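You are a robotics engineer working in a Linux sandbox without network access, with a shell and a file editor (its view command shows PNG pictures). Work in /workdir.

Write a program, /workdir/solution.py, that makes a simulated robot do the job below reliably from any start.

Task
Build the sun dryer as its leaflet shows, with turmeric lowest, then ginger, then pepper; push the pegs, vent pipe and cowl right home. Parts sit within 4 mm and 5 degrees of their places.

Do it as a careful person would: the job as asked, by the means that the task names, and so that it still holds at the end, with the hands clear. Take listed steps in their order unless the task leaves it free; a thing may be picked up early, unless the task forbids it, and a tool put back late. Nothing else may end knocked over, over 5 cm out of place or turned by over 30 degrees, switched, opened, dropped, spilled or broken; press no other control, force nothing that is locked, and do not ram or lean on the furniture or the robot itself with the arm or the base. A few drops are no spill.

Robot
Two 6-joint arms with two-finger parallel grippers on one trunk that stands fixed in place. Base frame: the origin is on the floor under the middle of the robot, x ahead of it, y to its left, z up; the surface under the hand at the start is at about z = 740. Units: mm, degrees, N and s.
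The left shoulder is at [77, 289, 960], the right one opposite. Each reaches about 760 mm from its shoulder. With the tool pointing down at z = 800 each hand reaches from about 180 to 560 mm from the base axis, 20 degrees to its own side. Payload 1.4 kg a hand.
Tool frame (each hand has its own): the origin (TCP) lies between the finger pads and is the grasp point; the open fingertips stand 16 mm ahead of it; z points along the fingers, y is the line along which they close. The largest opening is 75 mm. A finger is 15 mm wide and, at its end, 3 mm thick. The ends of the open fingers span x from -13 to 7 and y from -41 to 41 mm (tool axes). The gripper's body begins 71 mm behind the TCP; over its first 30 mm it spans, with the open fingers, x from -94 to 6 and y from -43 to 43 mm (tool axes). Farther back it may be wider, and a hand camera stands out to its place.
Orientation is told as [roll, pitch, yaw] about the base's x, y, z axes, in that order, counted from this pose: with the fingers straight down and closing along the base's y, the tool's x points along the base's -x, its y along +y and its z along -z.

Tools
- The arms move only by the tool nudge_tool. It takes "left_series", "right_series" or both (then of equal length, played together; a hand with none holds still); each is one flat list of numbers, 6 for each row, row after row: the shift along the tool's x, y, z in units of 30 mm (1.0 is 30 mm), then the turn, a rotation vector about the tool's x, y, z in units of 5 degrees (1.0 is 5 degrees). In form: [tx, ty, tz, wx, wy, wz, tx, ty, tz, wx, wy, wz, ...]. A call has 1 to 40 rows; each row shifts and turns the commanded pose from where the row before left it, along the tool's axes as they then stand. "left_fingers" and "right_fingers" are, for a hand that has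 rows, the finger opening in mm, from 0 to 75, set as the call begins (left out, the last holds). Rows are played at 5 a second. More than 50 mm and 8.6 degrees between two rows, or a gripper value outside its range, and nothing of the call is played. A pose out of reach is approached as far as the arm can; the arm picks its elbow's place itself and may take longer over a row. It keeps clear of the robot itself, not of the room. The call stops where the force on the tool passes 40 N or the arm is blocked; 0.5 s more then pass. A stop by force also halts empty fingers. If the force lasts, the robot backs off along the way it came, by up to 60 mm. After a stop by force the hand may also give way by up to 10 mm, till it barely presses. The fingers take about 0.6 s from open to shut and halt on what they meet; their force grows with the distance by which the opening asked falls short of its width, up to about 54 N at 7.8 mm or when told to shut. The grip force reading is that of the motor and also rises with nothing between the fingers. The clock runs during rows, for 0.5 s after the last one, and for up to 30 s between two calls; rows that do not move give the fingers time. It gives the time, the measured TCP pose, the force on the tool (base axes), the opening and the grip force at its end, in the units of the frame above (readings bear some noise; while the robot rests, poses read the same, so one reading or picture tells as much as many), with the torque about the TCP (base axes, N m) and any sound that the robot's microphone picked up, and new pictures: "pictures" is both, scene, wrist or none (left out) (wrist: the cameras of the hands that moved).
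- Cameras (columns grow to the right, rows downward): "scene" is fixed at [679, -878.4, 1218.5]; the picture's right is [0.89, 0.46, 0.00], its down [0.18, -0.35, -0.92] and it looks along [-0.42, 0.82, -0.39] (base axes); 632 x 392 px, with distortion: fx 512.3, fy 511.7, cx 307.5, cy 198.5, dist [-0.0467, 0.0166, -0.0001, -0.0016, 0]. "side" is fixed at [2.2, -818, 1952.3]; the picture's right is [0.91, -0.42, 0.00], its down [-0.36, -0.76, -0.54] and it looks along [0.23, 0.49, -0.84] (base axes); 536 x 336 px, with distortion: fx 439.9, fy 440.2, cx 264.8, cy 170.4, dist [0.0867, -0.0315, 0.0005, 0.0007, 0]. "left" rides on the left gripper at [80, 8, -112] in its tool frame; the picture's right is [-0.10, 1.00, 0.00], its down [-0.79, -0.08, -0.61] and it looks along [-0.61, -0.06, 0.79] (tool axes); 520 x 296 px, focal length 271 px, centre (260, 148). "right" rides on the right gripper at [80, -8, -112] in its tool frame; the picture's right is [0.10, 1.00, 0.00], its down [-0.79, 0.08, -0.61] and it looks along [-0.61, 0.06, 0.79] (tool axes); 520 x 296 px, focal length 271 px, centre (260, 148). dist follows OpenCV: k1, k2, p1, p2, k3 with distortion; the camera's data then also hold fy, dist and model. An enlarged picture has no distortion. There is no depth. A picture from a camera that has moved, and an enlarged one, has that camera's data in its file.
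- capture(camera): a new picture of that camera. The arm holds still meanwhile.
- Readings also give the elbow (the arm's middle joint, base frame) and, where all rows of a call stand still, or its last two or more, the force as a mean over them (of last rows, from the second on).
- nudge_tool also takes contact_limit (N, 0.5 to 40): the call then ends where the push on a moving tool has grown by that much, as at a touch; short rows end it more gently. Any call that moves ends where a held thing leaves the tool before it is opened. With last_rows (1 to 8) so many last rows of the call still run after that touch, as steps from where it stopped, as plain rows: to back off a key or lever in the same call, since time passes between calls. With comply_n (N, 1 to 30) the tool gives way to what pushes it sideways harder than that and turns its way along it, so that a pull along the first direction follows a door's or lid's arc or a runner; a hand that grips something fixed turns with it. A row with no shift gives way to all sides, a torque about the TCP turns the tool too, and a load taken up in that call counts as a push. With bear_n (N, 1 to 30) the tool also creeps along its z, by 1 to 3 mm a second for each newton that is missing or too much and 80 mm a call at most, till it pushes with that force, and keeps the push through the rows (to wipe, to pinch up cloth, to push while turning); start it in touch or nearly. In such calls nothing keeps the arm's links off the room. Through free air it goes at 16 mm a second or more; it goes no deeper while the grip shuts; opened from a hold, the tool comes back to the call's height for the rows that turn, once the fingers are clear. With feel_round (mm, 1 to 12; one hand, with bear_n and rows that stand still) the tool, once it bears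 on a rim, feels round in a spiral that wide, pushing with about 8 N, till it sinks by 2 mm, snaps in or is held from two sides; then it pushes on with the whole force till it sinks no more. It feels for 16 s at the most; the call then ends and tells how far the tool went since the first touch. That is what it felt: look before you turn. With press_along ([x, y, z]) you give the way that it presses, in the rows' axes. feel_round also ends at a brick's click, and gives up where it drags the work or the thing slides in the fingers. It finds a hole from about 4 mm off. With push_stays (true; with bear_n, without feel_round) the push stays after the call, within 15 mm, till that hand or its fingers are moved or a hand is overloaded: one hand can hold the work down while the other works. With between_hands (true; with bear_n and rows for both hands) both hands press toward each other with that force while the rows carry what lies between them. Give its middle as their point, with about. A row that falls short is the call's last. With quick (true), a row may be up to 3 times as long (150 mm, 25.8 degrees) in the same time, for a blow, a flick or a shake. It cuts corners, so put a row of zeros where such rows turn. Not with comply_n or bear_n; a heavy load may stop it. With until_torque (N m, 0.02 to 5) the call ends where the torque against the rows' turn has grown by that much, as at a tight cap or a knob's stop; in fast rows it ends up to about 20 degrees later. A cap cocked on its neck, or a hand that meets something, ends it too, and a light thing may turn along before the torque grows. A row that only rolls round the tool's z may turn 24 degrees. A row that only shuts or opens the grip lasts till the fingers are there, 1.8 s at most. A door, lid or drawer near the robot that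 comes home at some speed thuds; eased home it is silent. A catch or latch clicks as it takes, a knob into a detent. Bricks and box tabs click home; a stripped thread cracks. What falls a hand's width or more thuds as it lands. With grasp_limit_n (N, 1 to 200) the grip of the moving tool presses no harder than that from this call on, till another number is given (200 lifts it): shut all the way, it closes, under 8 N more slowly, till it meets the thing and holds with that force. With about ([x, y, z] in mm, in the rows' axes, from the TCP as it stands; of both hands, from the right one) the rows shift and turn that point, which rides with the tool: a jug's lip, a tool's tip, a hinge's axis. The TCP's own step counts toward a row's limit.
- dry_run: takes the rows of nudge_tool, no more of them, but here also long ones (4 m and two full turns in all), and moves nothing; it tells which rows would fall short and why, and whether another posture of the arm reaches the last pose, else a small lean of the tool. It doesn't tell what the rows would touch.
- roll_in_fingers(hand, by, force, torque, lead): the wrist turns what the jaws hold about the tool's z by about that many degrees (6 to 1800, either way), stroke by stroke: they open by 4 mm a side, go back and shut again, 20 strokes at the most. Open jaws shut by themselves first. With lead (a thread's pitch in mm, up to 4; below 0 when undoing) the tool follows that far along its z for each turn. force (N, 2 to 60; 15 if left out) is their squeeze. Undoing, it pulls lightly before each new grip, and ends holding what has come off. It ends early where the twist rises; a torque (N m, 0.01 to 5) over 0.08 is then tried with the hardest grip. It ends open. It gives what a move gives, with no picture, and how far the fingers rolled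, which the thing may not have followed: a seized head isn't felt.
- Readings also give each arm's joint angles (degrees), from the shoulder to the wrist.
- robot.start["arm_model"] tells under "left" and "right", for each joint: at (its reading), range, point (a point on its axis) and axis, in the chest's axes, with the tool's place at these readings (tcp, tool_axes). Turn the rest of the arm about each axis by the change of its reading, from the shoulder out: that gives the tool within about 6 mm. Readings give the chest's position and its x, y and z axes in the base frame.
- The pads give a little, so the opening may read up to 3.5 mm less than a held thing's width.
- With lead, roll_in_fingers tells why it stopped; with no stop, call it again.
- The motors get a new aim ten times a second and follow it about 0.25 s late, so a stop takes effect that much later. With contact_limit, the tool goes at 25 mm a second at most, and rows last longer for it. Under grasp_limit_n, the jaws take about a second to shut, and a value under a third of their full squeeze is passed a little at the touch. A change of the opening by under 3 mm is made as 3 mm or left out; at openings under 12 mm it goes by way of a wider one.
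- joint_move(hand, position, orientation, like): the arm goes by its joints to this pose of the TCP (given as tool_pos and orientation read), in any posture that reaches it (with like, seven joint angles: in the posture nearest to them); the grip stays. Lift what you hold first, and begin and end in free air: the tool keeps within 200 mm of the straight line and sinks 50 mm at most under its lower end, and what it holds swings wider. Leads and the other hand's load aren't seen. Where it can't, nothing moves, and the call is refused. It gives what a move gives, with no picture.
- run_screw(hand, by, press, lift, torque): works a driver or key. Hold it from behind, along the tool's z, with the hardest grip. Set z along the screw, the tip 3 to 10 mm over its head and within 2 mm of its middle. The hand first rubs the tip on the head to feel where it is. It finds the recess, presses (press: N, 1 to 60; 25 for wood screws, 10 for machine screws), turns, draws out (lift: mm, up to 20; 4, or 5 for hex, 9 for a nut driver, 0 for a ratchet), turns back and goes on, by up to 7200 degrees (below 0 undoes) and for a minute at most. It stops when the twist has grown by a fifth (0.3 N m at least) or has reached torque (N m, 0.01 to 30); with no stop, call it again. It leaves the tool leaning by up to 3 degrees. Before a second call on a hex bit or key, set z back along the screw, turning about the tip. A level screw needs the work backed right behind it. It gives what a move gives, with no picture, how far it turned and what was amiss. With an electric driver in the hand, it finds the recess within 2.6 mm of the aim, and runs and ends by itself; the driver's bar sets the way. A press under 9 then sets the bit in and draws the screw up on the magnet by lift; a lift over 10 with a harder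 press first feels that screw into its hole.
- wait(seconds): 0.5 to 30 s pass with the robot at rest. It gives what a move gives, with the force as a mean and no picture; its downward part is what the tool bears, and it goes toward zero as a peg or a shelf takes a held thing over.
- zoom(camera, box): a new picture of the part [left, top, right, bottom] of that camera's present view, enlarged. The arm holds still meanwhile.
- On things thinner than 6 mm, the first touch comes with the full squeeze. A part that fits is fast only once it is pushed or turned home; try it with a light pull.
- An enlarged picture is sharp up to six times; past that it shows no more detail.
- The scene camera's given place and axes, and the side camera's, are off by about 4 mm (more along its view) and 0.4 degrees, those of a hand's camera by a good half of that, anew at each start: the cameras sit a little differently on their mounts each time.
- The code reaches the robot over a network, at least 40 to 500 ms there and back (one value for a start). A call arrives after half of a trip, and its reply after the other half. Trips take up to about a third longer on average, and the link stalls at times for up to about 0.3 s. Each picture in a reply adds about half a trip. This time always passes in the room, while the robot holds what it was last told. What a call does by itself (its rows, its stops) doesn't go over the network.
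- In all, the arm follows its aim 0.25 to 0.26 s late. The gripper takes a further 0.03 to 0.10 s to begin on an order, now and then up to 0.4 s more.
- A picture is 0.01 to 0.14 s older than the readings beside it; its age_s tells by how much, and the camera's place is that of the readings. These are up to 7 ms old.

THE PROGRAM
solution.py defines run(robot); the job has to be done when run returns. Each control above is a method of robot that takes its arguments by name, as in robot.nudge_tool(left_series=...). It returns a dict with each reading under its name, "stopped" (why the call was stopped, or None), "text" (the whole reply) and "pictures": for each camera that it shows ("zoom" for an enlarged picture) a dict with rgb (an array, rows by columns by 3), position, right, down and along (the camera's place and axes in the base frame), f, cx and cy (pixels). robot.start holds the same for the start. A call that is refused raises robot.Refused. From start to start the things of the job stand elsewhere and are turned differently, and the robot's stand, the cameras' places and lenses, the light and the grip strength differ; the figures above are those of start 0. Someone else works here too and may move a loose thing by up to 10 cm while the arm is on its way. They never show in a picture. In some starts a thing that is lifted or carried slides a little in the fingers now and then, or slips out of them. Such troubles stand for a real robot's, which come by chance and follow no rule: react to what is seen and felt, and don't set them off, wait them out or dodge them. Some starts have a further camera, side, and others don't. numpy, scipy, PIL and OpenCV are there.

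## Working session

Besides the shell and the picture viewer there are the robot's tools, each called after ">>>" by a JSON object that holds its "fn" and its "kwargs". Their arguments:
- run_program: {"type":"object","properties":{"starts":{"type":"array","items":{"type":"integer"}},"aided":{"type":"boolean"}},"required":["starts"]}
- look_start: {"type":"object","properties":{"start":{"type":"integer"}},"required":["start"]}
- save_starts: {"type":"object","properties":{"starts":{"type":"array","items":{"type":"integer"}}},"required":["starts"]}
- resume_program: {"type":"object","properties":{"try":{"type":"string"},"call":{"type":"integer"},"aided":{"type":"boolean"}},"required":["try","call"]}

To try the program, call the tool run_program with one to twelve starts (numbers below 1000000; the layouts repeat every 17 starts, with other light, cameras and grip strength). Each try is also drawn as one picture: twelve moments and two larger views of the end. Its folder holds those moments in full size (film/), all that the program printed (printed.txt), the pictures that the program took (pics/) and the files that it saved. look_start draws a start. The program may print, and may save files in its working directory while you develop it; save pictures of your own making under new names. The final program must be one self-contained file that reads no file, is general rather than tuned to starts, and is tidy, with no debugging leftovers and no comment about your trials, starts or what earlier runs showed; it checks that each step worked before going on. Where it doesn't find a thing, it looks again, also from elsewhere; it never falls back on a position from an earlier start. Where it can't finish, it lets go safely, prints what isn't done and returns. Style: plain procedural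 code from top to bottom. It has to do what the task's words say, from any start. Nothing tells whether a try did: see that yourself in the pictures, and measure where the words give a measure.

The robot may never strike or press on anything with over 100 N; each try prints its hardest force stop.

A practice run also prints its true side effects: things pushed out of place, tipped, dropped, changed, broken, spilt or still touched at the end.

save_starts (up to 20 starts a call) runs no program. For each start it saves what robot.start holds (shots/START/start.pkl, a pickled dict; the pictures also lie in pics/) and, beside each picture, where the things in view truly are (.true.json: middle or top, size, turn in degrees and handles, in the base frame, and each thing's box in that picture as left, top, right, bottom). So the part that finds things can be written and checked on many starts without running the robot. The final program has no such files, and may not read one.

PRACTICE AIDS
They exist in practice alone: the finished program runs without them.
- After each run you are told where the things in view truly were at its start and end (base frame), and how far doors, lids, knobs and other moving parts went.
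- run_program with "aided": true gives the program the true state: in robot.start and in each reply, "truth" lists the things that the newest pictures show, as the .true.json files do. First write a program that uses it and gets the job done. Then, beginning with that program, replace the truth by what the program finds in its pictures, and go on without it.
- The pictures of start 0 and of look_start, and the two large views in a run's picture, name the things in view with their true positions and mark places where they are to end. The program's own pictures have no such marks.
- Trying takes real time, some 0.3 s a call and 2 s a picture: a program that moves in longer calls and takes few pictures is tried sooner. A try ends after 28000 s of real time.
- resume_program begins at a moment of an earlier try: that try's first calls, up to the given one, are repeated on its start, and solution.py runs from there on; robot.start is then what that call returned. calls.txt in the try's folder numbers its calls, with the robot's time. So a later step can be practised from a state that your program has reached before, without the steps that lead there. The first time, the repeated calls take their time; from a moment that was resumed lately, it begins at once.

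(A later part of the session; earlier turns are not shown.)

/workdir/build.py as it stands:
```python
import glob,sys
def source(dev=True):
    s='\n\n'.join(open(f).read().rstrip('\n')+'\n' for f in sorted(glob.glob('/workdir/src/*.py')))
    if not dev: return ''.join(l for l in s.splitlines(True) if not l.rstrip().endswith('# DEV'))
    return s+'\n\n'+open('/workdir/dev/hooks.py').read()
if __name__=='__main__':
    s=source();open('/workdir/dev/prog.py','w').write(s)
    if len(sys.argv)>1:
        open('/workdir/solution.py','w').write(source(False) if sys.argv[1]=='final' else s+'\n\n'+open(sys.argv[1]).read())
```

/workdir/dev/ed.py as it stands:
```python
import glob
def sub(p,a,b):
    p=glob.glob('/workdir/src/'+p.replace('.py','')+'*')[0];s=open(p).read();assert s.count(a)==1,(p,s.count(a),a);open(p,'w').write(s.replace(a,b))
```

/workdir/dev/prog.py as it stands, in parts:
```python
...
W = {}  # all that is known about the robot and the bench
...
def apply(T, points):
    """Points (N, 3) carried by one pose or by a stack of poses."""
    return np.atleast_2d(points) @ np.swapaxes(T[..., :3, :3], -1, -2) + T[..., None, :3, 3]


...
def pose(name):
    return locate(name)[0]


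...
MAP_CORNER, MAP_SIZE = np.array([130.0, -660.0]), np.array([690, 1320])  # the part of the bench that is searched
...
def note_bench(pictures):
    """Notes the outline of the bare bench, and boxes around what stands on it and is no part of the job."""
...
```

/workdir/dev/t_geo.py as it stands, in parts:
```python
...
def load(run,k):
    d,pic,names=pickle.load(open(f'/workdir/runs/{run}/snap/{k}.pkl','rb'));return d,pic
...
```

```bash
cd /workdir/dev && python3 - <<'E'
from ed import sub
sub('50_finding','''    for low, high in ((0, 35), (45, 120)):
''','''    if W['seated']:  # what shows right beside the dryer is its shadow
        rim = apply(pose('base'), [(-180, -145, 0), (180, -145, 0), (180, 145, 0), (-180, 145, 0)])
        cv2.fillConvexPoly(strange, np.int32((rim[:, :2] - MAP_CORNER)[:, ::-1] / 3), 0)
    for low, high in ((0, 35), (45, 120)):
''')
E
cd /workdir; python3 build.py; cd dev; python3 - <<'E'
from tools import *
import pickle
d,pics,truth=pickle.load(open('/workdir/runs/054_start315/survey_done.pkl','rb'));W.update(d);print(list(W['seated']),len(pics))
show=lambda:[tuple(int(v) for v in (u[0],u[1],u[2],u[3],u[5])) for u in W['unseen'] if u[2]<380 and u[0]<600]
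print(show());note_bench(pics);print(show(),len(W['unseen']))
E
```

```text
['side 1', 'side 2', 'back'] 15
[(328, 418, -30, 0, 775), (343, 403, -24, -3, 860)]
[] 13
```

```bash
cd /workdir && python3 dev/lint.py; python3 build.py dev/empty.py && wc -l solution.py && cat dev/sum.sh
```

```text
unused top ['run']
2354 lines; longest 138
2492 solution.py
#!/bin/bash
# usage: sum.sh runprefix
for d in /workdir/runs/$1_*; do echo "== $(basename $d) L$(( ${d##*start} % 17 )): $(tr '\n' '|' < $d/printed.txt | cut -c1-200)"; grep -E 'SETBACK|VERDICT|SEEK|DROPPED' $d/log.txt -n | cut -c1-170; done
```

>>> {"fn": "run_program", "kwargs": {"starts": [335,332,323,339,324,329], "aided": true}}

```text
start 335: the program ran to its end; ended at 1369 s after 943 calls; force stops 0; side effects: none; picture: runs/056_start335/film.png
truly, at the start (base frame, mm): slate dryer base middle [421.0, -115.0, 760.0], turned -19.0 degrees; dryer side middle [521.0, -330.0, 832.0], turned -63.0 degrees; dryer side middle [543.0, -375.0, 832.0], turned 117.0 degrees; black back panel middle [573.0, -433.0, 814.0], turned 27.0 degrees; turmeric tray middle [201.0, 42.0, 749.0], turned -100.0 degrees; ginger tray middle [396.0, 99.0, 749.0], turned -83.0 degrees; pepper tray middle [225.0, 275.0, 749.0], turned 131.0 degrees; framed front pane middle [595.0, -477.0, 814.0], turned 27.0 degrees; glazed dryer roof middle [305.0, -396.0, 754.0], turned -103.0 degrees; roof peg middle [226.0, -73.0, 747.0], turned 132.0 degrees; roof peg middle [206.0, -151.0, 747.0], turned -110.0 degrees; black vent pipe middle [512.0, 140.0, 754.0], turned 126.0 degrees; vent cowl middle [574.0, 249.0, 754.0], turned 100.0 degrees; panel holder middle [557.0, -401.0, 756.0], turned -63.0 degrees
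truly, at the end (base frame, mm): slate dryer base middle [421.0, -115.0, 760.0], turned -19.0 degrees; dryer side middle [492.0, -140.0, 840.0], turned 161.0 degrees; dryer side middle [350.0, -91.0, 840.0], turned -19.0 degrees; black back panel middle [402.0, -170.0, 822.0], turned -19.0 degrees; turmeric tray middle [421.0, -115.0, 799.0], turned -19.0 degrees; ginger tray middle [422.0, -115.0, 831.0], turned -19.0 degrees; pepper tray middle [422.0, -116.0, 863.0], turned 161.0 degrees; framed front pane middle [440.0, -60.0, 822.0], turned -19.0 degrees; glazed dryer roof middle [421.0, -115.0, 899.0], turned -19.0 degrees; roof peg middle [501.0, -143.0, 904.0], turned 160.0 degrees; roof peg middle [342.0, -87.0, 904.0], turned -19.0 degrees; black vent pipe middle [421.0, -115.0, 926.0], turned 86.0 degrees; vent cowl middle [421.0, -115.0, 958.0], turned 51.0 degrees; press spindle middle [445.0, 495.0, 785.0], turned -90.0 degrees; red handwheel middle [260.0, 475.0, 748.0], turned -90.0 degrees; brass column middle [445.0, 555.0, 792.0], turned -90.0 degrees
Working on the ginger: the ginger was not where it had been seen
The dryer is built.
setbacks 1 cpu 80

start 332: the program ran to its end; ended at 1114 s after 725 calls; force stops 0; side effects: none; picture: runs/056_start332/film.png
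truly, at the start (base frame, mm): slate dryer base middle [396.0, -150.0, 760.0], turned -87.0 degrees; dryer side middle [479.0, -348.0, 832.0], turned -92.0 degrees; dryer side middle [478.0, -398.0, 832.0], turned 88.0 degrees; black back panel middle [476.0, -463.0, 814.0], turned -2.0 degrees; turmeric tray middle [236.0, 67.0, 749.0], turned -98.0 degrees; ginger tray middle [375.0, 67.0, 749.0], turned -81.0 degrees; pepper tray middle [475.0, 318.0, 749.0], turned -84.0 degrees; framed front pane middle [474.0, -513.0, 814.0], turned -2.0 degrees; glazed dryer roof middle [293.0, -449.0, 754.0], turned 87.0 degrees; roof peg middle [267.0, -105.0, 747.0], turned -77.0 degrees; roof peg middle [262.0, -203.0, 747.0], turned 15.0 degrees; black vent pipe middle [515.0, 35.0, 754.0], turned 88.0 degrees; vent cowl middle [410.0, 193.0, 754.0], turned -112.0 degrees; panel holder middle [477.0, -428.0, 756.0], turned -92.0 degrees
truly, at the end (base frame, mm): slate dryer base middle [396.0, -150.0, 760.0], turned -87.0 degrees; dryer side middle [400.0, -225.0, 840.0], turned 93.0 degrees; dryer side middle [392.0, -76.0, 840.0], turned -87.0 degrees; black back panel middle [453.0, -148.0, 822.0], turned 93.0 degrees; turmeric tray middle [396.0, -150.0, 799.0], turned 93.0 degrees; ginger tray middle [398.0, -151.0, 831.0], turned -87.0 degrees; pepper tray middle [396.0, -151.0, 863.0], turned 93.0 degrees; framed front pane middle [338.0, -154.0, 822.0], turned 93.0 degrees; glazed dryer roof middle [395.0, -151.0, 899.0], turned -87.0 degrees; roof peg middle [400.0, -235.0, 904.0], turned 93.0 degrees; roof peg middle [391.0, -67.0, 904.0], turned -86.0 degrees; black vent pipe middle [395.0, -151.0, 926.0], turned 138.0 degrees; vent cowl middle [395.0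, -151.0, 958.0], turned -138.0 degrees; press spindle middle [445.0, 495.0, 785.0], turned -90.0 degrees; brass column middle [445.0, 555.0, 792.0], turned -90.0 degrees; brass column middle [445.0, 615.0, 792.0], turned -90.0 degrees
The dryer is built.
setbacks 0 cpu 60

start 323: the program ran to its end; ended at 1362 s after 943 calls; force stops 0; side effects: none; picture: runs/056_start323/film.png
truly, at the start (base frame, mm): slate dryer base middle [401.0, -89.0, 760.0], turned -98.0 degrees; dryer side middle [540.0, -285.0, 832.0], turned -101.0 degrees; dryer side middle [530.0, -334.0, 832.0], turned 79.0 degrees; black back panel middle [518.0, -398.0, 814.0], turned -11.0 degrees; turmeric tray middle [212.0, 137.0, 749.0], turned -102.0 degrees; ginger tray middle [360.0, 134.0, 749.0], turned -81.0 degrees; pepper tray middle [348.0, 360.0, 749.0], turned -43.0 degrees; framed front pane middle [509.0, -447.0, 814.0], turned -11.0 degrees; glazed dryer roof middle [281.0, -374.0, 754.0], turned -64.0 degrees; roof peg middle [216.0, -66.0, 747.0], turned 131.0 degrees; roof peg middle [183.0, -1.0, 747.0], turned -157.0 degrees; black vent pipe middle [563.0, 43.0, 754.0], turned -92.0 degrees; vent cowl middle [476.0, 101.0, 754.0], turned -147.0 degrees; panel holder middle [525.0, -363.0, 756.0], turned -101.0 degrees; sun dryer leaflet middle [711.0, 12.0, 873.0], turned -90.0 degrees
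truly, at the end (base frame, mm): slate dryer base middle [401.0, -89.0, 760.0], turned -98.0 degrees; dryer side middle [411.0, -15.0, 840.0], turned -98.0 degrees; dryer side middle [391.0, -164.0, 840.0], turned 82.0 degrees; black back panel middle [459.0, -97.0, 822.0], turned 82.0 degrees; turmeric tray middle [401.0, -88.0, 799.0], turned 83.0 degrees; ginger tray middle [400.0, -89.0, 831.0], turned -97.0 degrees; pepper tray middle [401.0, -90.0, 863.0], turned -98.0 degrees; framed front pane middle [344.0, -82.0, 822.0], turned 82.0 degrees; glazed dryer roof middle [402.0, -90.0, 899.0], turned 82.0 degrees; roof peg middle [412.0, -7.0, 904.0], turned -97.0 degrees; roof peg middle [390.0, -173.0, 904.0], turned 82.0 degrees; black vent pipe middle [402.0, -90.0, 926.0], turned 144.0 degrees; vent cowl middle [402.0, -90.0, 958.0], turned 160.0 degrees; press spindle middle [445.0, 545.0, 785.0], turned -90.0 degrees; red handwheel middle [260.0, 525.0, 748.0], turned -90.0 degrees; brass column middle [445.0, 605.0, 792.0], turned -90.0 degrees
Working on the back: the back was not where it had been seen
Working on the peg 2: no clear way was found
The dryer is built.
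setbacks 2 cpu 81

start 339: the program ran to its end; ended at 1426 s after 973 calls; force stops 0; side effects: none; picture: runs/056_start339/film.png
truly, at the start (base frame, mm): slate dryer base middle [398.0, -25.0, 760.0], turned -86.0 degrees; dryer side middle [613.0, -235.0, 832.0], turned -121.0 degrees; dryer side middle [587.0, -277.0, 832.0], turned 59.0 degrees; black back panel middle [553.0, -333.0, 814.0], turned -31.0 degrees; turmeric tray middle [257.0, 357.0, 749.0], turned 179.0 degrees; ginger tray middle [278.0, 203.0, 749.0], turned -110.0 degrees; pepper tray middle [484.0, 405.0, 749.0], turned 175.0 degrees; framed front pane middle [527.0, -375.0, 814.0], turned -31.0 degrees; glazed dryer roof middle [309.0, -331.0, 754.0], turned 87.0 degrees; roof peg middle [220.0, -18.0, 747.0], turned -6.0 degrees; roof peg middle [167.0, -204.0, 747.0], turned 87.0 degrees; black vent pipe middle [534.0, 82.0, 754.0], turned 60.0 degrees; vent cowl middle [508.0, 258.0, 754.0], turned -141.0 degrees; panel holder middle [572.0, -303.0, 756.0], turned -121.0 degrees; sun dryer leaflet middle [690.0, 101.0, 873.0], turned -91.0 degrees
truly, at the end (base frame, mm): slate dryer base middle [398.0, -25.0, 760.0], turned -86.0 degrees; dryer side middle [403.0, -100.0, 840.0], turned 94.0 degrees; dryer side middle [393.0, 50.0, 840.0], turned -86.0 degrees; black back panel middle [456.0, -21.0, 822.0], turned 94.0 degrees; turmeric tray middle [398.0, -26.0, 799.0], turned 94.0 degrees; ginger tray middle [398.0, -26.0, 831.0], turned 94.0 degrees; pepper tray middle [397.0, -25.0, 863.0], turned 94.0 degrees; framed front pane middle [340.0, -28.0, 822.0], turned 94.0 degrees; glazed dryer roof middle [398.0, -25.0, 899.0], turned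 94.0 degrees; roof peg middle [404.0, -108.0, 904.0], turned 93.0 degrees; roof peg middle [393.0, 58.0, 904.0], turned -86.0 degrees; black vent pipe middle [398.0, -25.0, 926.0], turned 152.0 degrees; vent cowl middle [398.0, -25.0, 958.0], turned -153.0 degrees; press spindle middle [445.0, 595.0, 785.0], turned -90.0 degrees; red handwheel middle [260.0, 575.0, 748.0], turned -90.0 degrees; brass column middle [445.0, 655.0, 792.0], turned -90.0 degrees
The dryer is built.
setbacks 0 cpu 83

start 324: the program ran to its end; ended at 1350 s after 800 calls; force stops 0; side effects: none; picture: runs/056_start324/film.png
truly, at the start (base frame, mm): slate dryer base middle [485.0, -80.0, 760.0], turned 69.0 degrees; dryer side middle [609.0, -291.0, 832.0], turned -112.0 degrees; dryer side middle [590.0, -338.0, 832.0], turned 68.0 degrees; black back panel middle [566.0, -398.0, 814.0], turned -22.0 degrees; turmeric tray middle [337.0, 176.0, 749.0], turned 162.0 degrees; ginger tray middle [501.0, 157.0, 749.0], turned -86.0 degrees; pepper tray middle [385.0, 371.0, 749.0], turned 82.0 degrees; framed front pane middle [547.0, -444.0, 814.0], turned -22.0 degrees; glazed dryer roof middle [356.0, -403.0, 754.0], turned -97.0 degrees; roof peg middle [291.0, 32.0, 747.0], turned 11.0 degrees; roof peg middle [318.0, -119.0, 747.0], turned -176.0 degrees; black vent pipe middle [617.0, 193.0, 754.0], turned -61.0 degrees; vent cowl middle [601.0, 283.0, 754.0], turned -101.0 degrees; panel holder middle [579.0, -365.0, 756.0], turned -112.0 degrees; red handwheel middle [360.0, 525.0, 748.0], turned -90.0 degrees
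truly, at the end (base frame, mm): slate dryer base middle [485.0, -80.0, 760.0], turned 69.0 degrees; dryer side middle [512.0, -10.0, 840.0], turned -111.0 degrees; dryer side middle [459.0, -151.0, 840.0], turned 70.0 degrees; black back panel middle [539.0, -100.0, 822.0], turned 69.0 degrees; turmeric tray middle [485.0, -81.0, 799.0], turned 70.0 degrees; ginger tray middle [485.0, -80.0, 831.0], turned -111.0 degrees; pepper tray middle [486.0, -80.0, 863.0], turned -111.0 degrees; framed front pane middle [430.0, -60.0, 822.0], turned 70.0 degrees; glazed dryer roof middle [485.0, -79.0, 899.0], turned -111.0 degrees; roof peg middle [456.0, -158.0, 904.0], turned 69.0 degrees; roof peg middle [515.0, -1.0, 904.0], turned -111.0 degrees; black vent pipe middle [485.0, -79.0, 926.0], turned 131.0 degrees; vent cowl middle [485.0, -79.0, 958.0], turned -137.0 degrees; red handwheel middle [360.0, 525.0, 748.0], turned -90.0 degrees; press spindle middle [545.0, 545.0, 785.0], turned -90.0 degrees; press beam middle [450.0, 595.0, 750.0], turned -90.0 degrees
The dryer is built.
setbacks 0 cpu 65

start 329: the program ran to its end; ended at 1162 s after 873 calls; force stops 0; side effects: none; picture: runs/056_start329/film.png
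truly, at the start (base frame, mm): slate dryer base middle [467.0, -128.0, 760.0], turned -34.0 degrees; dryer side middle [559.0, -345.0, 832.0], turned -84.0 degrees; dryer side middle [565.0, -395.0, 832.0], turned 96.0 degrees; black back panel middle [572.0, -460.0, 814.0], turned 6.0 degrees; turmeric tray middle [293.0, 117.0, 749.0], turned -77.0 degrees; ginger tray middle [475.0, 120.0, 749.0], turned -102.0 degrees; pepper tray middle [427.0, 342.0, 749.0], turned 91.0 degrees; framed front pane middle [577.0, -509.0, 814.0], turned 6.0 degrees; glazed dryer roof middle [310.0, -409.0, 754.0], turned -99.0 degrees; roof peg middle [233.0, -72.0, 747.0], turned 174.0 degrees; roof peg middle [275.0, -223.0, 747.0], turned -150.0 degrees; black vent pipe middle [584.0, 166.0, 754.0], turned 33.0 degrees; vent cowl middle [577.0, 301.0, 754.0], turned -60.0 degrees; panel holder middle [568.0, -425.0, 756.0], turned -84.0 degrees
truly, at the end (base frame, mm): slate dryer base middle [467.0, -128.0, 760.0], turned -34.0 degrees; dryer side middle [529.0, -171.0, 840.0], turned 146.0 degrees; dryer side middle [405.0, -86.0, 840.0], turned -34.0 degrees; black back panel middle [435.0, -176.0, 822.0], turned -34.0 degrees; turmeric tray middle [467.0, -128.0, 799.0], turned -34.0 degrees; ginger tray middle [466.0, -128.0, 831.0], turned -34.0 degrees; pepper tray middle [468.0, -129.0, 863.0], turned -34.0 degrees; framed front pane middle [500.0, -81.0, 822.0], turned -34.0 degrees; glazed dryer roof middle [468.0, -128.0, 899.0], turned -34.0 degrees; roof peg middle [536.0, -176.0, 904.0], turned 146.0 degrees; roof peg middle [398.0, -82.0, 904.0], turned -34.0 degrees; black vent pipe middle [468.0, -128.0, 926.0], turned -93.0 degrees; vent cowl middle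 [468.0, -128.0, 958.0], turned -94.0 degrees; red handwheel middle [310.0, 475.0, 748.0], turned -90.0 degrees; wing nut middle [315.0, 565.0, 749.0], turned -120.0 degrees; press spindle middle [495.0, 495.0, 785.0], turned -90.0 degrees
Working on the turmeric: the turmeric was not where it had been seen
The dryer is built.
setbacks 1 cpu 69
```

```bash
cd /workdir && dev/sum.sh 056
```

```text
== 056_start323 L0: Working on the back: the back was not where it had been seen|Working on the peg 2: no clear way was found|The dryer is built.|setbacks 2 cpu 81|
1064:SETBACK back the back was not where it had been seen 
2574:SETBACK peg 2 no clear way was found 
3515:VERDICT side 1:0.4 side 2:0.4 back:0.6 turmeric:1.1 ginger:1.0 pepper:0.7 pane:0.7 roof:1.3 peg 1:0.9 peg 2:2.0 pipe:1.3 cowl:1.3
== 056_start324 L1: The dryer is built.|setbacks 0 cpu 65|
3032:VERDICT side 1:0.1 side 2:1.5 back:0.8 turmeric:1.1 ginger:0.1 pepper:1.0 pane:1.3 roof:0.8 peg 1:1.6 peg 2:2.1 pipe:0.8 cowl:0.8
== 056_start329 L6: Working on the turmeric: the turmeric was not where it had been seen|The dryer is built.|setbacks 1 cpu 69|
1293:SETBACK turmeric the turmeric was not where it had been seen 
3222:VERDICT side 1:0.9 side 2:0.6 back:0.6 turmeric:0.3 ginger:1.2 pepper:0.9 pane:0.9 roof:1.0 peg 1:1.3 peg 2:1.5 pipe:1.0 cowl:1.1
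== 056_start332 L9: The dryer is built.|setbacks 0 cpu 60|
2692:VERDICT side 1:0.6 side 2:0.7 back:1.4 turmeric:0.2 ginger:2.1 pepper:0.5 pane:0.3 roof:1.0 peg 1:1.5 peg 2:2.3 pipe:1.0 cowl:1.0
== 056_start335 L12: Working on the ginger: the ginger was not where it had been seen|The dryer is built.|setbacks 1 cpu 80|
1468:SETBACK ginger the ginger was not where it had been seen 
1637:  SEEK ginger [([419.0, 168.0, 749.0], -88.0, 0, [740.0, 758.0])]
3630:VERDICT side 1:0.3 side 2:0.5 back:0.2 turmeric:0.1 ginger:1.1 pepper:1.4 pane:0.4 roof:0.3 peg 1:2.5 peg 2:1.6 pipe:0.4 cowl:0.5
== 056_start339 L16: The dryer is built.|setbacks 0 cpu 83|
3617:VERDICT side 1:0.4 side 2:0.6 back:0.6 turmeric:0.8 ginger:0.6 pepper:1.1 pane:1.1 roof:0.6 peg 1:0.8 peg 2:1.6 pipe:0.7 cowl:0.9
```

View /workdir/runs/056_start323/film.png

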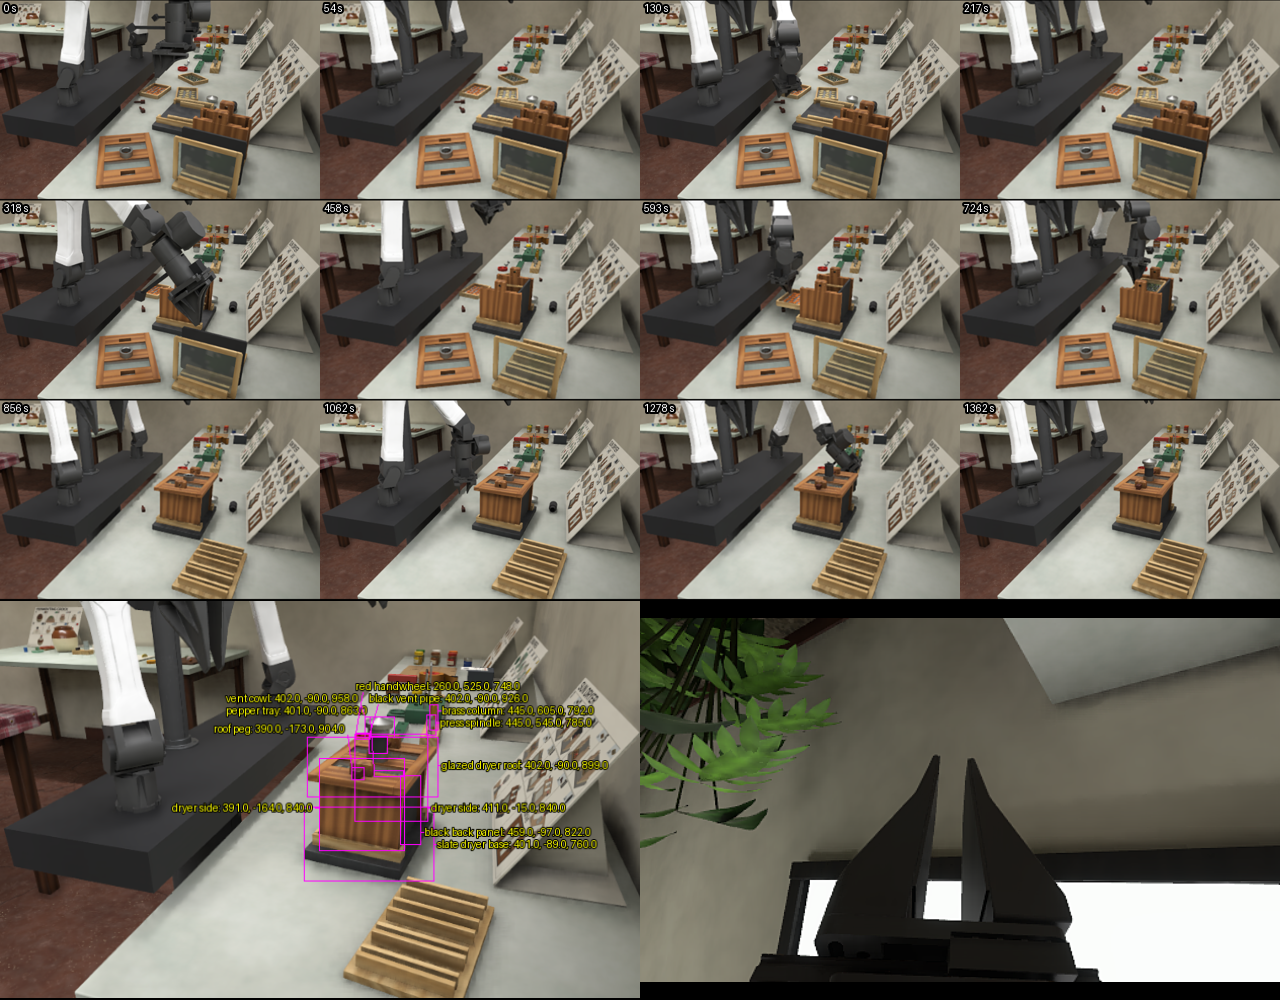

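```bash
cd /workdir && sed -n '1040,1080p' runs/056_start323/log.txt | cut -c1-190; echo ......; sed -n '2556,2600p' runs/056_start323/log.txt | cut -c1-190
```

```text
      fit scene f512 pipe m0.94 n72 w0.2 d0.0mm 0.0deg
      fit scene f512 cowl m0.89 n38 w0.1 d0.1mm 0.0deg
      fit scene f512 peg 1 m0.95 n18 w0.1 d0.0mm 0.0deg
      fit scene f512 peg 2 m0.97 n23 w0.1 d0.0mm 0.0deg
    snap 268b
      fit right f271 shelf m0.78 n33 w0.4 d0.7mm 0.1deg
      fit right f271 base m1.00 n18 w0.5 d0.1mm 0.0deg
      fit right f271 side 1 m0.83 n249 w0.4 d0.6mm 0.0deg
      fit right f271 side 2 m0.84 n122 w1.0 d0.3mm 0.2deg
      fit right f271 leaflet m0.91 n157 w0.4 d0.9mm 0.1deg
      fit right f271 pipe m0.93 n130 w0.3 d0.3mm 0.1deg
  [269] 377s zoom camera=right box=[137, 0, 393, 146]
  [270] 377s zoom camera=scene box=[314, 148, 489, 256]
    snap 270
    snap 270b
      fit right f550 back m0.63 n237 w3.6 d11.0mm 0.7deg
      fit scene f1832 back m0.75 n224 w0.8 d2.1mm 0.5deg
      fit scene f1832 back m0.79 n108 w1.1 d0.8mm 0.4deg
      fit right f550 back m0.68 n226 w3.1 d11.5mm 0.5deg
      fit right f550 back m0.68 n245 w38.5 d18.0mm 1.2deg
      fit scene f1832 back m0.41 n357 w0.9 d1.6mm 0.3deg
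      fit scene f1832 back m0.71 n119 w19.5 d2.3mm 0.3deg
      fit right f550 back m0.68 n231 w3.0 d10.8mm 0.5deg
  place back [0.63 0.75] (np.float64(11.201313110956743), np.float64(0.9512753546104988))
SETBACK back the back was not where it had been seen 
  [271] 381s nudge_tool right n7 42.7mm pos[454.5, -140.5, 951.1] F[-1.3, -0.5, -1.8] gap14.3 g0.0 contact_limit=20
  [272] 387s nudge_tool right n29 423.3mm pos[301.5, -469.7, 1119.1] F[1.3, -0.8, 1.5] gap14.3 g0.0 
  leg right 2.95 [-35.66 -10.67  85.71  69.7   88.41  -2.25]
  [273] 387s capture camera=scene
  [274] 394s nudge_tool left n32 97.0mm pos[349.5, 402.1, 1102.2] F[-2.3, 0.8, -3.7] gap12.0 g0.1 left_fingers=12.0
  leg left 2.23 [ -1.22  -3.72  86.83  84.64 109.28 -98.99]
  [275] 394s capture camera=left
  [276] 398s nudge_tool left n13 61.2mm pos[355.9, 344.2, 1116.0] F[0.6, 0.0, -0.1] gap12.0 g0.1 left_fingers=12.0
  leg left 0.28 [ 11.89  -8.64  90.25  80.63 112.49 -92.95]
  [277] 398s capture camera=left
  [278] 401s nudge_tool left n13 187.9mm pos[360.2, 161.6, 1097.4] F[-0.5, 2.4, -0.7] gap12.0 g0.0 left_fingers=12.0
  leg left 2.06 [  47.53   -5.94   97.83   71.25  123.86 -104.63]
  [279] 401s capture camera=left
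  [280] 404s nudge_tool left n13 174.5mm pos[415.4, 4.9, 1057.9] F[-1.1, 2.1, -0.9] gap12.0 g0.1 left_fingers=12.0
  leg left 2.97 [  53.18   19.5    76.1    62.08  114.78 -108.06]
  [281] 404s capture camera=left
......
      fit scene f512 leaflet m0.71 n413 w0.2 d0.2mm 0.1deg
      fit scene f512 pipe m0.93 n72 w0.1 d0.1mm 0.0deg
      fit scene f512 cowl m0.89 n38 w0.1 d0.1mm 0.0deg
    snap 682b
      fit right f271 base m0.94 n220 w0.8 d1.0mm 0.2deg
      fit right f271 side 1 m0.67 n26 w0.8 d0.6mm 0.0deg
      fit right f271 pane m0.89 n172 w0.9 d2.6mm 1.2deg
      fit right f271 ginger m0.63 n101 w1.4 d0.5mm 0.5deg
      fit right f271 pepper m0.52 n16 w1.2 d0.2mm 0.1deg
      fit right f271 turmeric m0.63 n145 w1.2 d0.8mm 0.2deg
  [683] 955s zoom camera=right box=[174, 0, 338, 93]
  [684] 955s zoom camera=scene box=[229, 180, 335, 245]
    snap 684
    snap 684b
      fit right f860 peg 2 m0.86 n362 w2.4 d0.4mm 0.4deg
      fit scene f3051 peg 2 m0.89 n131 w1.0 d0.2mm 0.1deg
  place peg 2 [0.86 0.89] (np.float64(0.3323070561497116), np.float64(0.22003858762051903))
    truth peg 2 in base [  9.99 185.86   7.13] est [  9.96 186.28   7.12] yaw 115.00 est 115.30 tilt 0 [740.0, 754.0] [47.0, 14.0, 14.0]
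SETBACK peg 2 no clear way was found 
  [685] 960s nudge_tool right n7 42.3mm pos[225.5, -70.4, 873.2] F[-1.1, 0.5, -1.9] gap26.5 g0.0 contact_limit=20
  [686] 964s nudge_tool right n15 272.5mm pos[333.6, -243.5, 1037.4] F[0.6, 0.0, -0.7] gap26.5 g0.1 
  leg right 1.47 [ 7.73 -7.48 98.46 74.15 97.4  68.55]
  [687] 968s nudge_tool right n15 248.9mm pos[300.4, -470.6, 1120.8] F[1.0, -0.2, 1.1] gap26.5 g0.0 
  leg right 3.03 [-35.83 -10.57  85.18  70.11  88.57  -2.31]
  lead [-1.6   2.15  1.41 -0.35 -0.04 -0.26]
  [688] 969s nudge_tool right n2 3.0mm pos[298.8, -472.1, 1122.0] F[0.3, 1.2, -1.7] gap26.5 g0.0 
  [689] 969s capture camera=scene
  [690] 976s nudge_tool left n31 63.5mm pos[336.7, 452.3, 1109.8] F[0.0, 0.5, 0.9] gap11.4 g0.0 left_fingers=12.0
  leg left 2.70 [ -13.47   -3.37   83.85   84.85  104.91 -105.98]
  [691] 976s capture camera=left
  [692] 979s nudge_tool left n13 99.0mm pos[347.1, 354.6, 1108.9] F[0.9, 0.3, 0.6] gap11.4 g0.1 left_fingers=12.0
  leg left 0.84 [ 13.48  -8.27  93.63  79.77 119.57 -82.59]
  [693] 979s capture camera=left
  [694] 982s nudge_tool left n13 112.2mm pos[349.6, 243.0, 1105.2] F[1.3, 0.0, 0.3] gap11.4 g0.1 left_fingers=12.0
  leg left 1.19 [ 36.23 -11.24  98.95  76.78 122.01 -96.78]
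  [695] 982s capture camera=left
  [696] 986s nudge_tool left n16 278.7mm pos[383.6, -18.3, 1044.2] F[0.5, 1.0, 0.5] gap11.4 g0.0 left_fingers=12.0
  leg left 3.77 [  56.73   18.63   77.94   61.42  109.39 -101.18]
  lead [-1.21  3.13  1.71 -0.39 -0.06 -0.28]
  [697] 987s nudge_tool left n2 3.8mm pos[382.3, -16.2, 1042.6] F[3.0, -1.8, 2.0] gap11.4 g0.0 
  [698] 987s capture camera=left
  [699] 990s nudge_tool left n13 83.2mm pos[435.2, 27.5, 1000.6] F[-2.3, 1.7, -1.0] gap11.4 g0.0 left_fingers=12.0
  leg left 3.42 [ 47.46  35.49  58.59  77.9  107.62 -92.57]
  lead [-1.01 -1.08  3.08  0.25 -0.35 -0.56]
  [700] 992s nudge_tool left n2 3.4mm pos[436.1, 26.7, 1002.5] F[-2.6, 3.4, -1.4] gap11.4 g0.0 
```

```bash
cd /workdir && python3 build.py final && wc -l solution.py && python3 -m py_compile solution.py && grep -n -i -E 'DEV|truth|open\(|pickle|import |start [0-9]|trial|debug' solution.py | head -30; cp solution.py dev/final_v1.py; md5sum solution.py
```

```text
2354 solution.py
10:import itertools
12:import cv2
13:import numpy as np
14:from scipy.sparse.csgraph import dijkstra
15:from scipy.spatial import ConvexHull
16:from scipy.spatial.transform import Rotation
77:    """Covariance of a twist from its standard deviations."""
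476:    """Largest standard deviation (mm) of the corners of a thing, as seen from another frame."""
878:    mean, deviation = np.array(SHADES[material], np.float32)
879:    return np.exp(-0.5 * np.square((colours - mean) / deviation) @ np.ones(4, np.float32))
1827:    """Covariance, in a held thing's axes, from standard deviations in the tool's; T is its pose in the tool."""
0dd6ab46877aabd2444a29f9f4d1c8ff  solution.py
```

>>> {"fn": "run_program", "kwargs": {"starts": [401,402,403,404,405,406]}}

```text
start 401: the program ran to its end; ended at 1058 s after 753 calls; force stops 0; side effects: none; picture: runs/057_start401/film.png
truly, at the start (base frame, mm): slate dryer base middle [467.0, -3.0, 760.0], turned 24.0 degrees; dryer side middle [571.0, -191.0, 832.0], turned -80.0 degrees; dryer side middle [579.0, -240.0, 832.0], turned 100.0 degrees; black back panel middle [591.0, -304.0, 814.0], turned 10.0 degrees; turmeric tray middle [289.0, 273.0, 749.0], turned 171.0 degrees; ginger tray middle [453.0, 269.0, 749.0], turned -91.0 degrees; pepper tray middle [521.0, 457.0, 749.0], turned 135.0 degrees; framed front pane middle [599.0, -353.0, 814.0], turned 10.0 degrees; glazed dryer roof middle [300.0, -328.0, 754.0], turned 94.0 degrees; roof peg middle [332.0, 165.0, 747.0], turned 99.0 degrees; roof peg middle [260.0, 59.0, 747.0], turned -168.0 degrees; black vent pipe middle [576.0, 186.0, 754.0], turned -75.0 degrees; vent cowl middle [567.0, 308.0, 754.0], turned 58.0 degrees; panel holder middle [585.0, -269.0, 756.0], turned -80.0 degrees; red handwheel middle [310.0, 625.0, 748.0], turned -90.0 degrees
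truly, at the end (base frame, mm): slate dryer base middle [467.0, -3.0, 760.0], turned 24.0 degrees; dryer side middle [536.0, 27.0, 840.0], turned -157.0 degrees; dryer side middle [398.0, -33.0, 840.0], turned 24.0 degrees; black back panel middle [491.0, -55.0, 822.0], turned 24.0 degrees; turmeric tray middle [466.0, -3.0, 799.0], turned -156.0 degrees; ginger tray middle [466.0, -3.0, 831.0], turned 24.0 degrees; pepper tray middle [467.0, -2.0, 863.0], turned -156.0 degrees; framed front pane middle [445.0, 51.0, 822.0], turned 24.0 degrees; glazed dryer roof middle [467.0, -2.0, 899.0], turned -156.0 degrees; roof peg middle [391.0, -36.0, 904.0], turned 23.0 degrees; roof peg middle [544.0, 31.0, 904.0], turned -156.0 degrees; black vent pipe middle [467.0, -2.0, 926.0], turned 83.0 degrees; vent cowl middle [467.0, -2.0, 958.0], turned 36.0 degrees; red handwheel middle [310.0, 625.0, 748.0], turned -90.0 degrees; press spindle middle [495.0, 645.0, 785.0], turned -90.0 degrees; press beam middle [400.0, 695.0, 750.0], turned -90.0 degrees
The dryer is built.

start 402: the program ran to its end; ended at 1496 s after 964 calls; force stops 0; side effects: none; picture: runs/057_start402/film.png
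truly, at the start (base frame, mm): slate dryer base middle [445.0, -155.0, 760.0], turned -90.0 degrees; dryer side middle [506.0, -362.0, 832.0], turned -92.0 degrees; dryer side middle [504.0, -412.0, 832.0], turned 88.0 degrees; black back panel middle [502.0, -477.0, 814.0], turned -2.0 degrees; turmeric tray middle [279.0, -44.0, 749.0], turned 93.0 degrees; ginger tray middle [412.0, 96.0, 749.0], turned -100.0 degrees; pepper tray middle [259.0, 172.0, 749.0], turned 64.0 degrees; framed front pane middle [500.0, -527.0, 814.0], turned -2.0 degrees; glazed dryer roof middle [317.0, -437.0, 754.0], turned -89.0 degrees; roof peg middle [323.0, -261.0, 747.0], turned -83.0 degrees; roof peg middle [251.0, -279.0, 747.0], turned -105.0 degrees; black vent pipe middle [582.0, -106.0, 754.0], turned 130.0 degrees; vent cowl middle [595.0, 46.0, 754.0], turned -98.0 degrees; panel holder middle [503.0, -442.0, 756.0], turned -92.0 degrees
truly, at the end (base frame, mm): slate dryer base middle [458.0, -127.0, 760.0], turned -91.0 degrees; dryer side middle [459.0, -52.0, 840.0], turned -91.0 degrees; dryer side middle [456.0, -202.0, 840.0], turned 89.0 degrees; black back panel middle [516.0, -128.0, 822.0], turned 89.0 degrees; turmeric tray middle [458.0, -128.0, 799.0], turned 89.0 degrees; ginger tray middle [458.0, -128.0, 831.0], turned -91.0 degrees; pepper tray middle [458.0, -127.0, 863.0], turned 89.0 degrees; framed front pane middle [400.0, -126.0, 822.0], turned 89.0 degrees; glazed dryer roof middle [458.0, -127.0, 899.0], turned -91.0 degrees; roof peg middle [456.0, -210.0, 904.0], turned 89.0 degrees; roof peg middle [459.0, -44.0, 904.0], turned -91.0 degrees; black vent pipe middle [458.0, -127.0, 926.0], turned 163.0 degrees; vent cowl middle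 [458.0, -127.0, 958.0], turned -113.0 degrees; wing nut middle [315.0, 515.0, 749.0], turned -120.0 degrees; red handwheel middle [310.0, 425.0, 748.0], turned -90.0 degrees; press spindle middle [495.0, 445.0, 785.0], turned -90.0 degrees
Working on the side 1: the base was not where it had been seen
Working on the back: the back slid in the fingers
Working on the back: the back slid in the fingers
Working on the pepper: the pepper slipped out of the fingers
The dryer is built.

start 403: the program ran to its end; ended at 1186 s after 861 calls; force stops 1, the hardest at 40 N; side effects: none; picture: runs/057_start403/film.png
truly, at the start (base frame, mm): slate dryer base middle [421.0, -115.0, 760.0], turned -19.0 degrees; dryer side middle [521.0, -330.0, 832.0], turned -63.0 degrees; dryer side middle [543.0, -375.0, 832.0], turned 117.0 degrees; black back panel middle [573.0, -433.0, 814.0], turned 27.0 degrees; turmeric tray middle [201.0, 42.0, 749.0], turned -100.0 degrees; ginger tray middle [396.0, 99.0, 749.0], turned -83.0 degrees; pepper tray middle [225.0, 275.0, 749.0], turned 131.0 degrees; framed front pane middle [595.0, -477.0, 814.0], turned 27.0 degrees; glazed dryer roof middle [305.0, -396.0, 754.0], turned -103.0 degrees; roof peg middle [226.0, -73.0, 747.0], turned 132.0 degrees; roof peg middle [206.0, -151.0, 747.0], turned -110.0 degrees; black vent pipe middle [512.0, 140.0, 754.0], turned 126.0 degrees; vent cowl middle [574.0, 249.0, 754.0], turned 100.0 degrees; sun dryer leaflet middle [686.0, -18.0, 873.0], turned -87.0 degrees; panel holder middle [557.0, -401.0, 756.0], turned -63.0 degrees
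truly, at the end (base frame, mm): slate dryer base middle [421.0, -115.0, 760.0], turned -19.0 degrees; dryer side middle [493.0, -139.0, 840.0], turned 161.0 degrees; dryer side middle [351.0, -91.0, 840.0], turned -19.0 degrees; black back panel middle [402.0, -170.0, 822.0], turned -19.0 degrees; turmeric tray middle [422.0, -115.0, 799.0], turned -19.0 degrees; ginger tray middle [421.0, -114.0, 831.0], turned -19.0 degrees; pepper tray middle [421.0, -116.0, 863.0], turned 161.0 degrees; framed front pane middle [440.0, -60.0, 822.0], turned -19.0 degrees; glazed dryer roof middle [421.0, -115.0, 899.0], turned -19.0 degrees; roof peg middle [500.0, -142.0, 904.0], turned 161.0 degrees; roof peg middle [342.0, -88.0, 904.0], turned -18.0 degrees; black vent pipe middle [421.0, -115.0, 926.0], turned 86.0 degrees; vent cowl middle [421.0, -115.0, 958.0], turned 51.0 degrees; press spindle middle [445.0, 495.0, 785.0], turned -90.0 degrees; red handwheel middle [260.0, 475.0, 748.0], turned -90.0 degrees; brass column middle [445.0, 555.0, 792.0], turned -90.0 degrees
The dryer is built.

start 404: the program ran to its end; ended at 1215 s after 822 calls; force stops 0; side effects: none; picture: runs/057_start404/film.png
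truly, at the start (base frame, mm): slate dryer base middle [480.0, -173.0, 760.0], turned -84.0 degrees; dryer side middle [575.0, -391.0, 832.0], turned -84.0 degrees; dryer side middle [580.0, -441.0, 832.0], turned 96.0 degrees; black back panel middle [587.0, -506.0, 814.0], turned 6.0 degrees; turmeric tray middle [281.0, 64.0, 749.0], turned -27.0 degrees; ginger tray middle [457.0, 67.0, 749.0], turned -92.0 degrees; pepper tray middle [391.0, 298.0, 749.0], turned -106.0 degrees; framed front pane middle [592.0, -556.0, 814.0], turned 6.0 degrees; glazed dryer roof middle [386.0, -447.0, 754.0], turned -80.0 degrees; roof peg middle [273.0, -159.0, 747.0], turned -80.0 degrees; roof peg middle [272.0, -264.0, 747.0], turned -123.0 degrees; black vent pipe middle [565.0, 11.0, 754.0], turned -173.0 degrees; vent cowl middle [548.0, 217.0, 754.0], turned -33.0 degrees; red handwheel middle [310.0, 425.0, 748.0], turned -90.0 degrees; wing nut middle [315.0, 515.0, 749.0], turned -120.0 degrees; press beam middle [400.0, 495.0, 750.0], turned -90.0 degrees
truly, at the end (base frame, mm): slate dryer base middle [480.0, -173.0, 760.0], turned -84.0 degrees; dryer side middle [488.0, -248.0, 840.0], turned 96.0 degrees; dryer side middle [473.0, -99.0, 840.0], turned -84.0 degrees; black back panel middle [538.0, -166.0, 822.0], turned 96.0 degrees; turmeric tray middle [481.0, -173.0, 799.0], turned 96.0 degrees; ginger tray middle [480.0, -173.0, 831.0], turned -84.0 degrees; pepper tray middle [480.0, -173.0, 863.0], turned 96.0 degrees; framed front pane middle [423.0, -179.0, 822.0], turned 96.0 degrees; glazed dryer roof middle [480.0, -173.0, 899.0], turned -84.0 degrees; roof peg middle [489.0, -257.0, 904.0], turned 96.0 degrees; black vent pipe middle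 [480.0, -173.0, 926.0], turned 171.0 degrees; vent cowl middle [480.0, -173.0, 958.0], turned -162.0 degrees; wing nut middle [315.0, 515.0, 749.0], turned -120.0 degrees; red handwheel middle [310.0, 425.0, 748.0], turned -90.0 degrees; press spindle middle [495.0, 445.0, 785.0], turned -90.0 degrees; brass column middle [495.0, 505.0, 792.0], turned -90.0 degrees
The dryer is built.

start 405: the program ran to its end; ended at 1237 s after 796 calls; force stops 0; side effects: none; picture: runs/057_start405/film.png
truly, at the start (base frame, mm): slate dryer base middle [430.0, 8.0, 760.0], turned -93.0 degrees; dryer side middle [487.0, -222.0, 832.0], turned -86.0 degrees; dryer side middle [491.0, -272.0, 832.0], turned 94.0 degrees; black back panel middle [495.0, -336.0, 814.0], turned 4.0 degrees; turmeric tray middle [286.0, 291.0, 749.0], turned -88.0 degrees; ginger tray middle [451.0, 243.0, 749.0], turned -94.0 degrees; pepper tray middle [345.0, 448.0, 749.0], turned -11.0 degrees; framed front pane middle [498.0, -386.0, 814.0], turned 4.0 degrees; glazed dryer roof middle [304.0, -255.0, 754.0], turned -95.0 degrees; roof peg middle [274.0, 53.0, 747.0], turned 73.0 degrees; roof peg middle [233.0, -51.0, 747.0], turned -144.0 degrees; black vent pipe middle [580.0, 81.0, 754.0], turned -124.0 degrees; vent cowl middle [568.0, 331.0, 754.0], turned 169.0 degrees; panel holder middle [493.0, -302.0, 756.0], turned -86.0 degrees; sun dryer leaflet middle [737.0, 163.0, 873.0], turned -86.0 degrees
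truly, at the end (base frame, mm): slate dryer base middle [430.0, 8.0, 760.0], turned -93.0 degrees; dryer side middle [434.0, 83.0, 840.0], turned -93.0 degrees; dryer side middle [427.0, -67.0, 840.0], turned 87.0 degrees; black back panel middle [488.0, 4.0, 822.0], turned 87.0 degrees; turmeric tray middle [430.0, 8.0, 799.0], turned 87.0 degrees; ginger tray middle [430.0, 9.0, 831.0], turned -93.0 degrees; pepper tray middle [431.0, 8.0, 863.0], turned -93.0 degrees; framed front pane middle [372.0, 11.0, 822.0], turned 87.0 degrees; glazed dryer roof middle [430.0, 7.0, 899.0], turned -93.0 degrees; roof peg middle [434.0, 91.0, 904.0], turned -93.0 degrees; roof peg middle [426.0, -75.0, 904.0], turned 87.0 degrees; black vent pipe middle [430.0, 7.0, 926.0], turned -69.0 degrees; vent cowl middle [430.0, 7.0, 958.0], turned 152.0 degrees; red handwheel middle [310.0, 625.0, 748.0], turned -90.0 degrees; press spindle middle [495.0, 645.0, 785.0], turned -90.0 degrees; press beam middle [400.0, 695.0, 750.0], turned -90.0 degrees
Working on the pipe: the pipe was not where it had been seen
The dryer is built.

start 406: the program ran to its end; ended at 1417 s after 881 calls; force stops 0; side effects: none; picture: runs/057_start406/film.png
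truly, at the start (base frame, mm): slate dryer base middle [489.0, 2.0, 760.0], turned 91.0 degrees; dryer side middle [490.0, -191.0, 832.0], turned -81.0 degrees; dryer side middle [499.0, -240.0, 832.0], turned 99.0 degrees; black back panel middle [509.0, -304.0, 814.0], turned 9.0 degrees; turmeric tray middle [263.0, 376.0, 749.0], turned -96.0 degrees; ginger tray middle [389.0, 282.0, 749.0], turned -92.0 degrees; pepper tray middle [458.0, 486.0, 749.0], turned -31.0 degrees; framed front pane middle [517.0, -353.0, 814.0], turned 9.0 degrees; glazed dryer roof middle [311.0, -285.0, 754.0], turned -95.0 degrees; roof peg middle [291.0, -30.0, 747.0], turned 170.0 degrees; roof peg middle [283.0, 96.0, 747.0], turned -169.0 degrees; black vent pipe middle [512.0, 268.0, 754.0], turned -151.0 degrees; vent cowl middle [496.0, 345.0, 754.0], turned -120.0 degrees; panel holder middle [503.0, -270.0, 756.0], turned -81.0 degrees; sun dryer leaflet middle [717.0, 213.0, 873.0], turned -92.0 degrees; red handwheel middle [310.0, 625.0, 748.0], turned -90.0 degrees
truly, at the end (base frame, mm): slate dryer base middle [490.0, 2.0, 760.0], turned 91.0 degrees; dryer side middle [491.0, -73.0, 840.0], turned 91.0 degrees; dryer side middle [488.0, 77.0, 840.0], turned -89.0 degrees; black back panel middle [548.0, 3.0, 822.0], turned 91.0 degrees; turmeric tray middle [489.0, 1.0, 799.0], turned 91.0 degrees; ginger tray middle [490.0, 2.0, 831.0], turned -89.0 degrees; pepper tray middle [490.0, 2.0, 863.0], turned -89.0 degrees; framed front pane middle [432.0, 1.0, 822.0], turned 91.0 degrees; glazed dryer roof middle [490.0, 2.0, 899.0], turned -89.0 degrees; roof peg middle [488.0, 85.0, 904.0], turned -89.0 degrees; roof peg middle [491.0, -81.0, 904.0],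 turned 91.0 degrees; black vent pipe middle [490.0, 2.0, 926.0], turned -179.0 degrees; vent cowl middle [490.0, 2.0, 958.0], turned -119.0 degrees; red handwheel middle [310.0, 625.0, 748.0], turned -90.0 degrees; press spindle middle [495.0, 645.0, 785.0], turned -90.0 degrees; press beam middle [400.0, 695.0, 750.0], turned -90.0 degrees
Working on the side 2: the arm was stopped on its way
Working on the pane: the pane slipped out of the fingers
The dryer is built.
```

```bash
cd /workdir; ls runs/057_start404 runs/057_start404/film; ls runs/057_start404/pics | tail -30; grep -n -i -E 'stop|force|block' runs/057_start403/calls.txt | head; head -5 runs/057_start403/calls.txt | cut -c1-300
```

```text
runs/057_start404:
calls.txt
film
film.png
pics
printed.txt
solution.py

runs/057_start404/film:
00_0s.png
01_52s.png
02_92s.png
03_177s.png
04_271s.png
05_393s.png
06_549s.png
07_687s.png
08_805s.png
09_935s.png
10_1064s.png
11_1215s.png
820_zoom.json
820_zoom.png
827_zoom.json
827_zoom.png
828_zoom.json
828_zoom.png
833_zoom.json
833_zoom.png
834_zoom.json
834_zoom.png
836_zoom.json
836_zoom.png
837_zoom.json
837_zoom.png
847_zoom.json
847_zoom.png
848_zoom.json
848_zoom.png
857_zoom.json
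857_zoom.png
858_zoom.json
858_zoom.png
860_zoom.json
860_zoom.png
861_zoom.json
861_zoom.png
865_zoom.json
865_zoom.png
866_zoom.json
866_zoom.png
1 2.2 s nudge_tool
2 7.3 s nudge_tool
3 10.6 s nudge_tool
4 10.7 s capture
5 17.4 s nudge_tool
```

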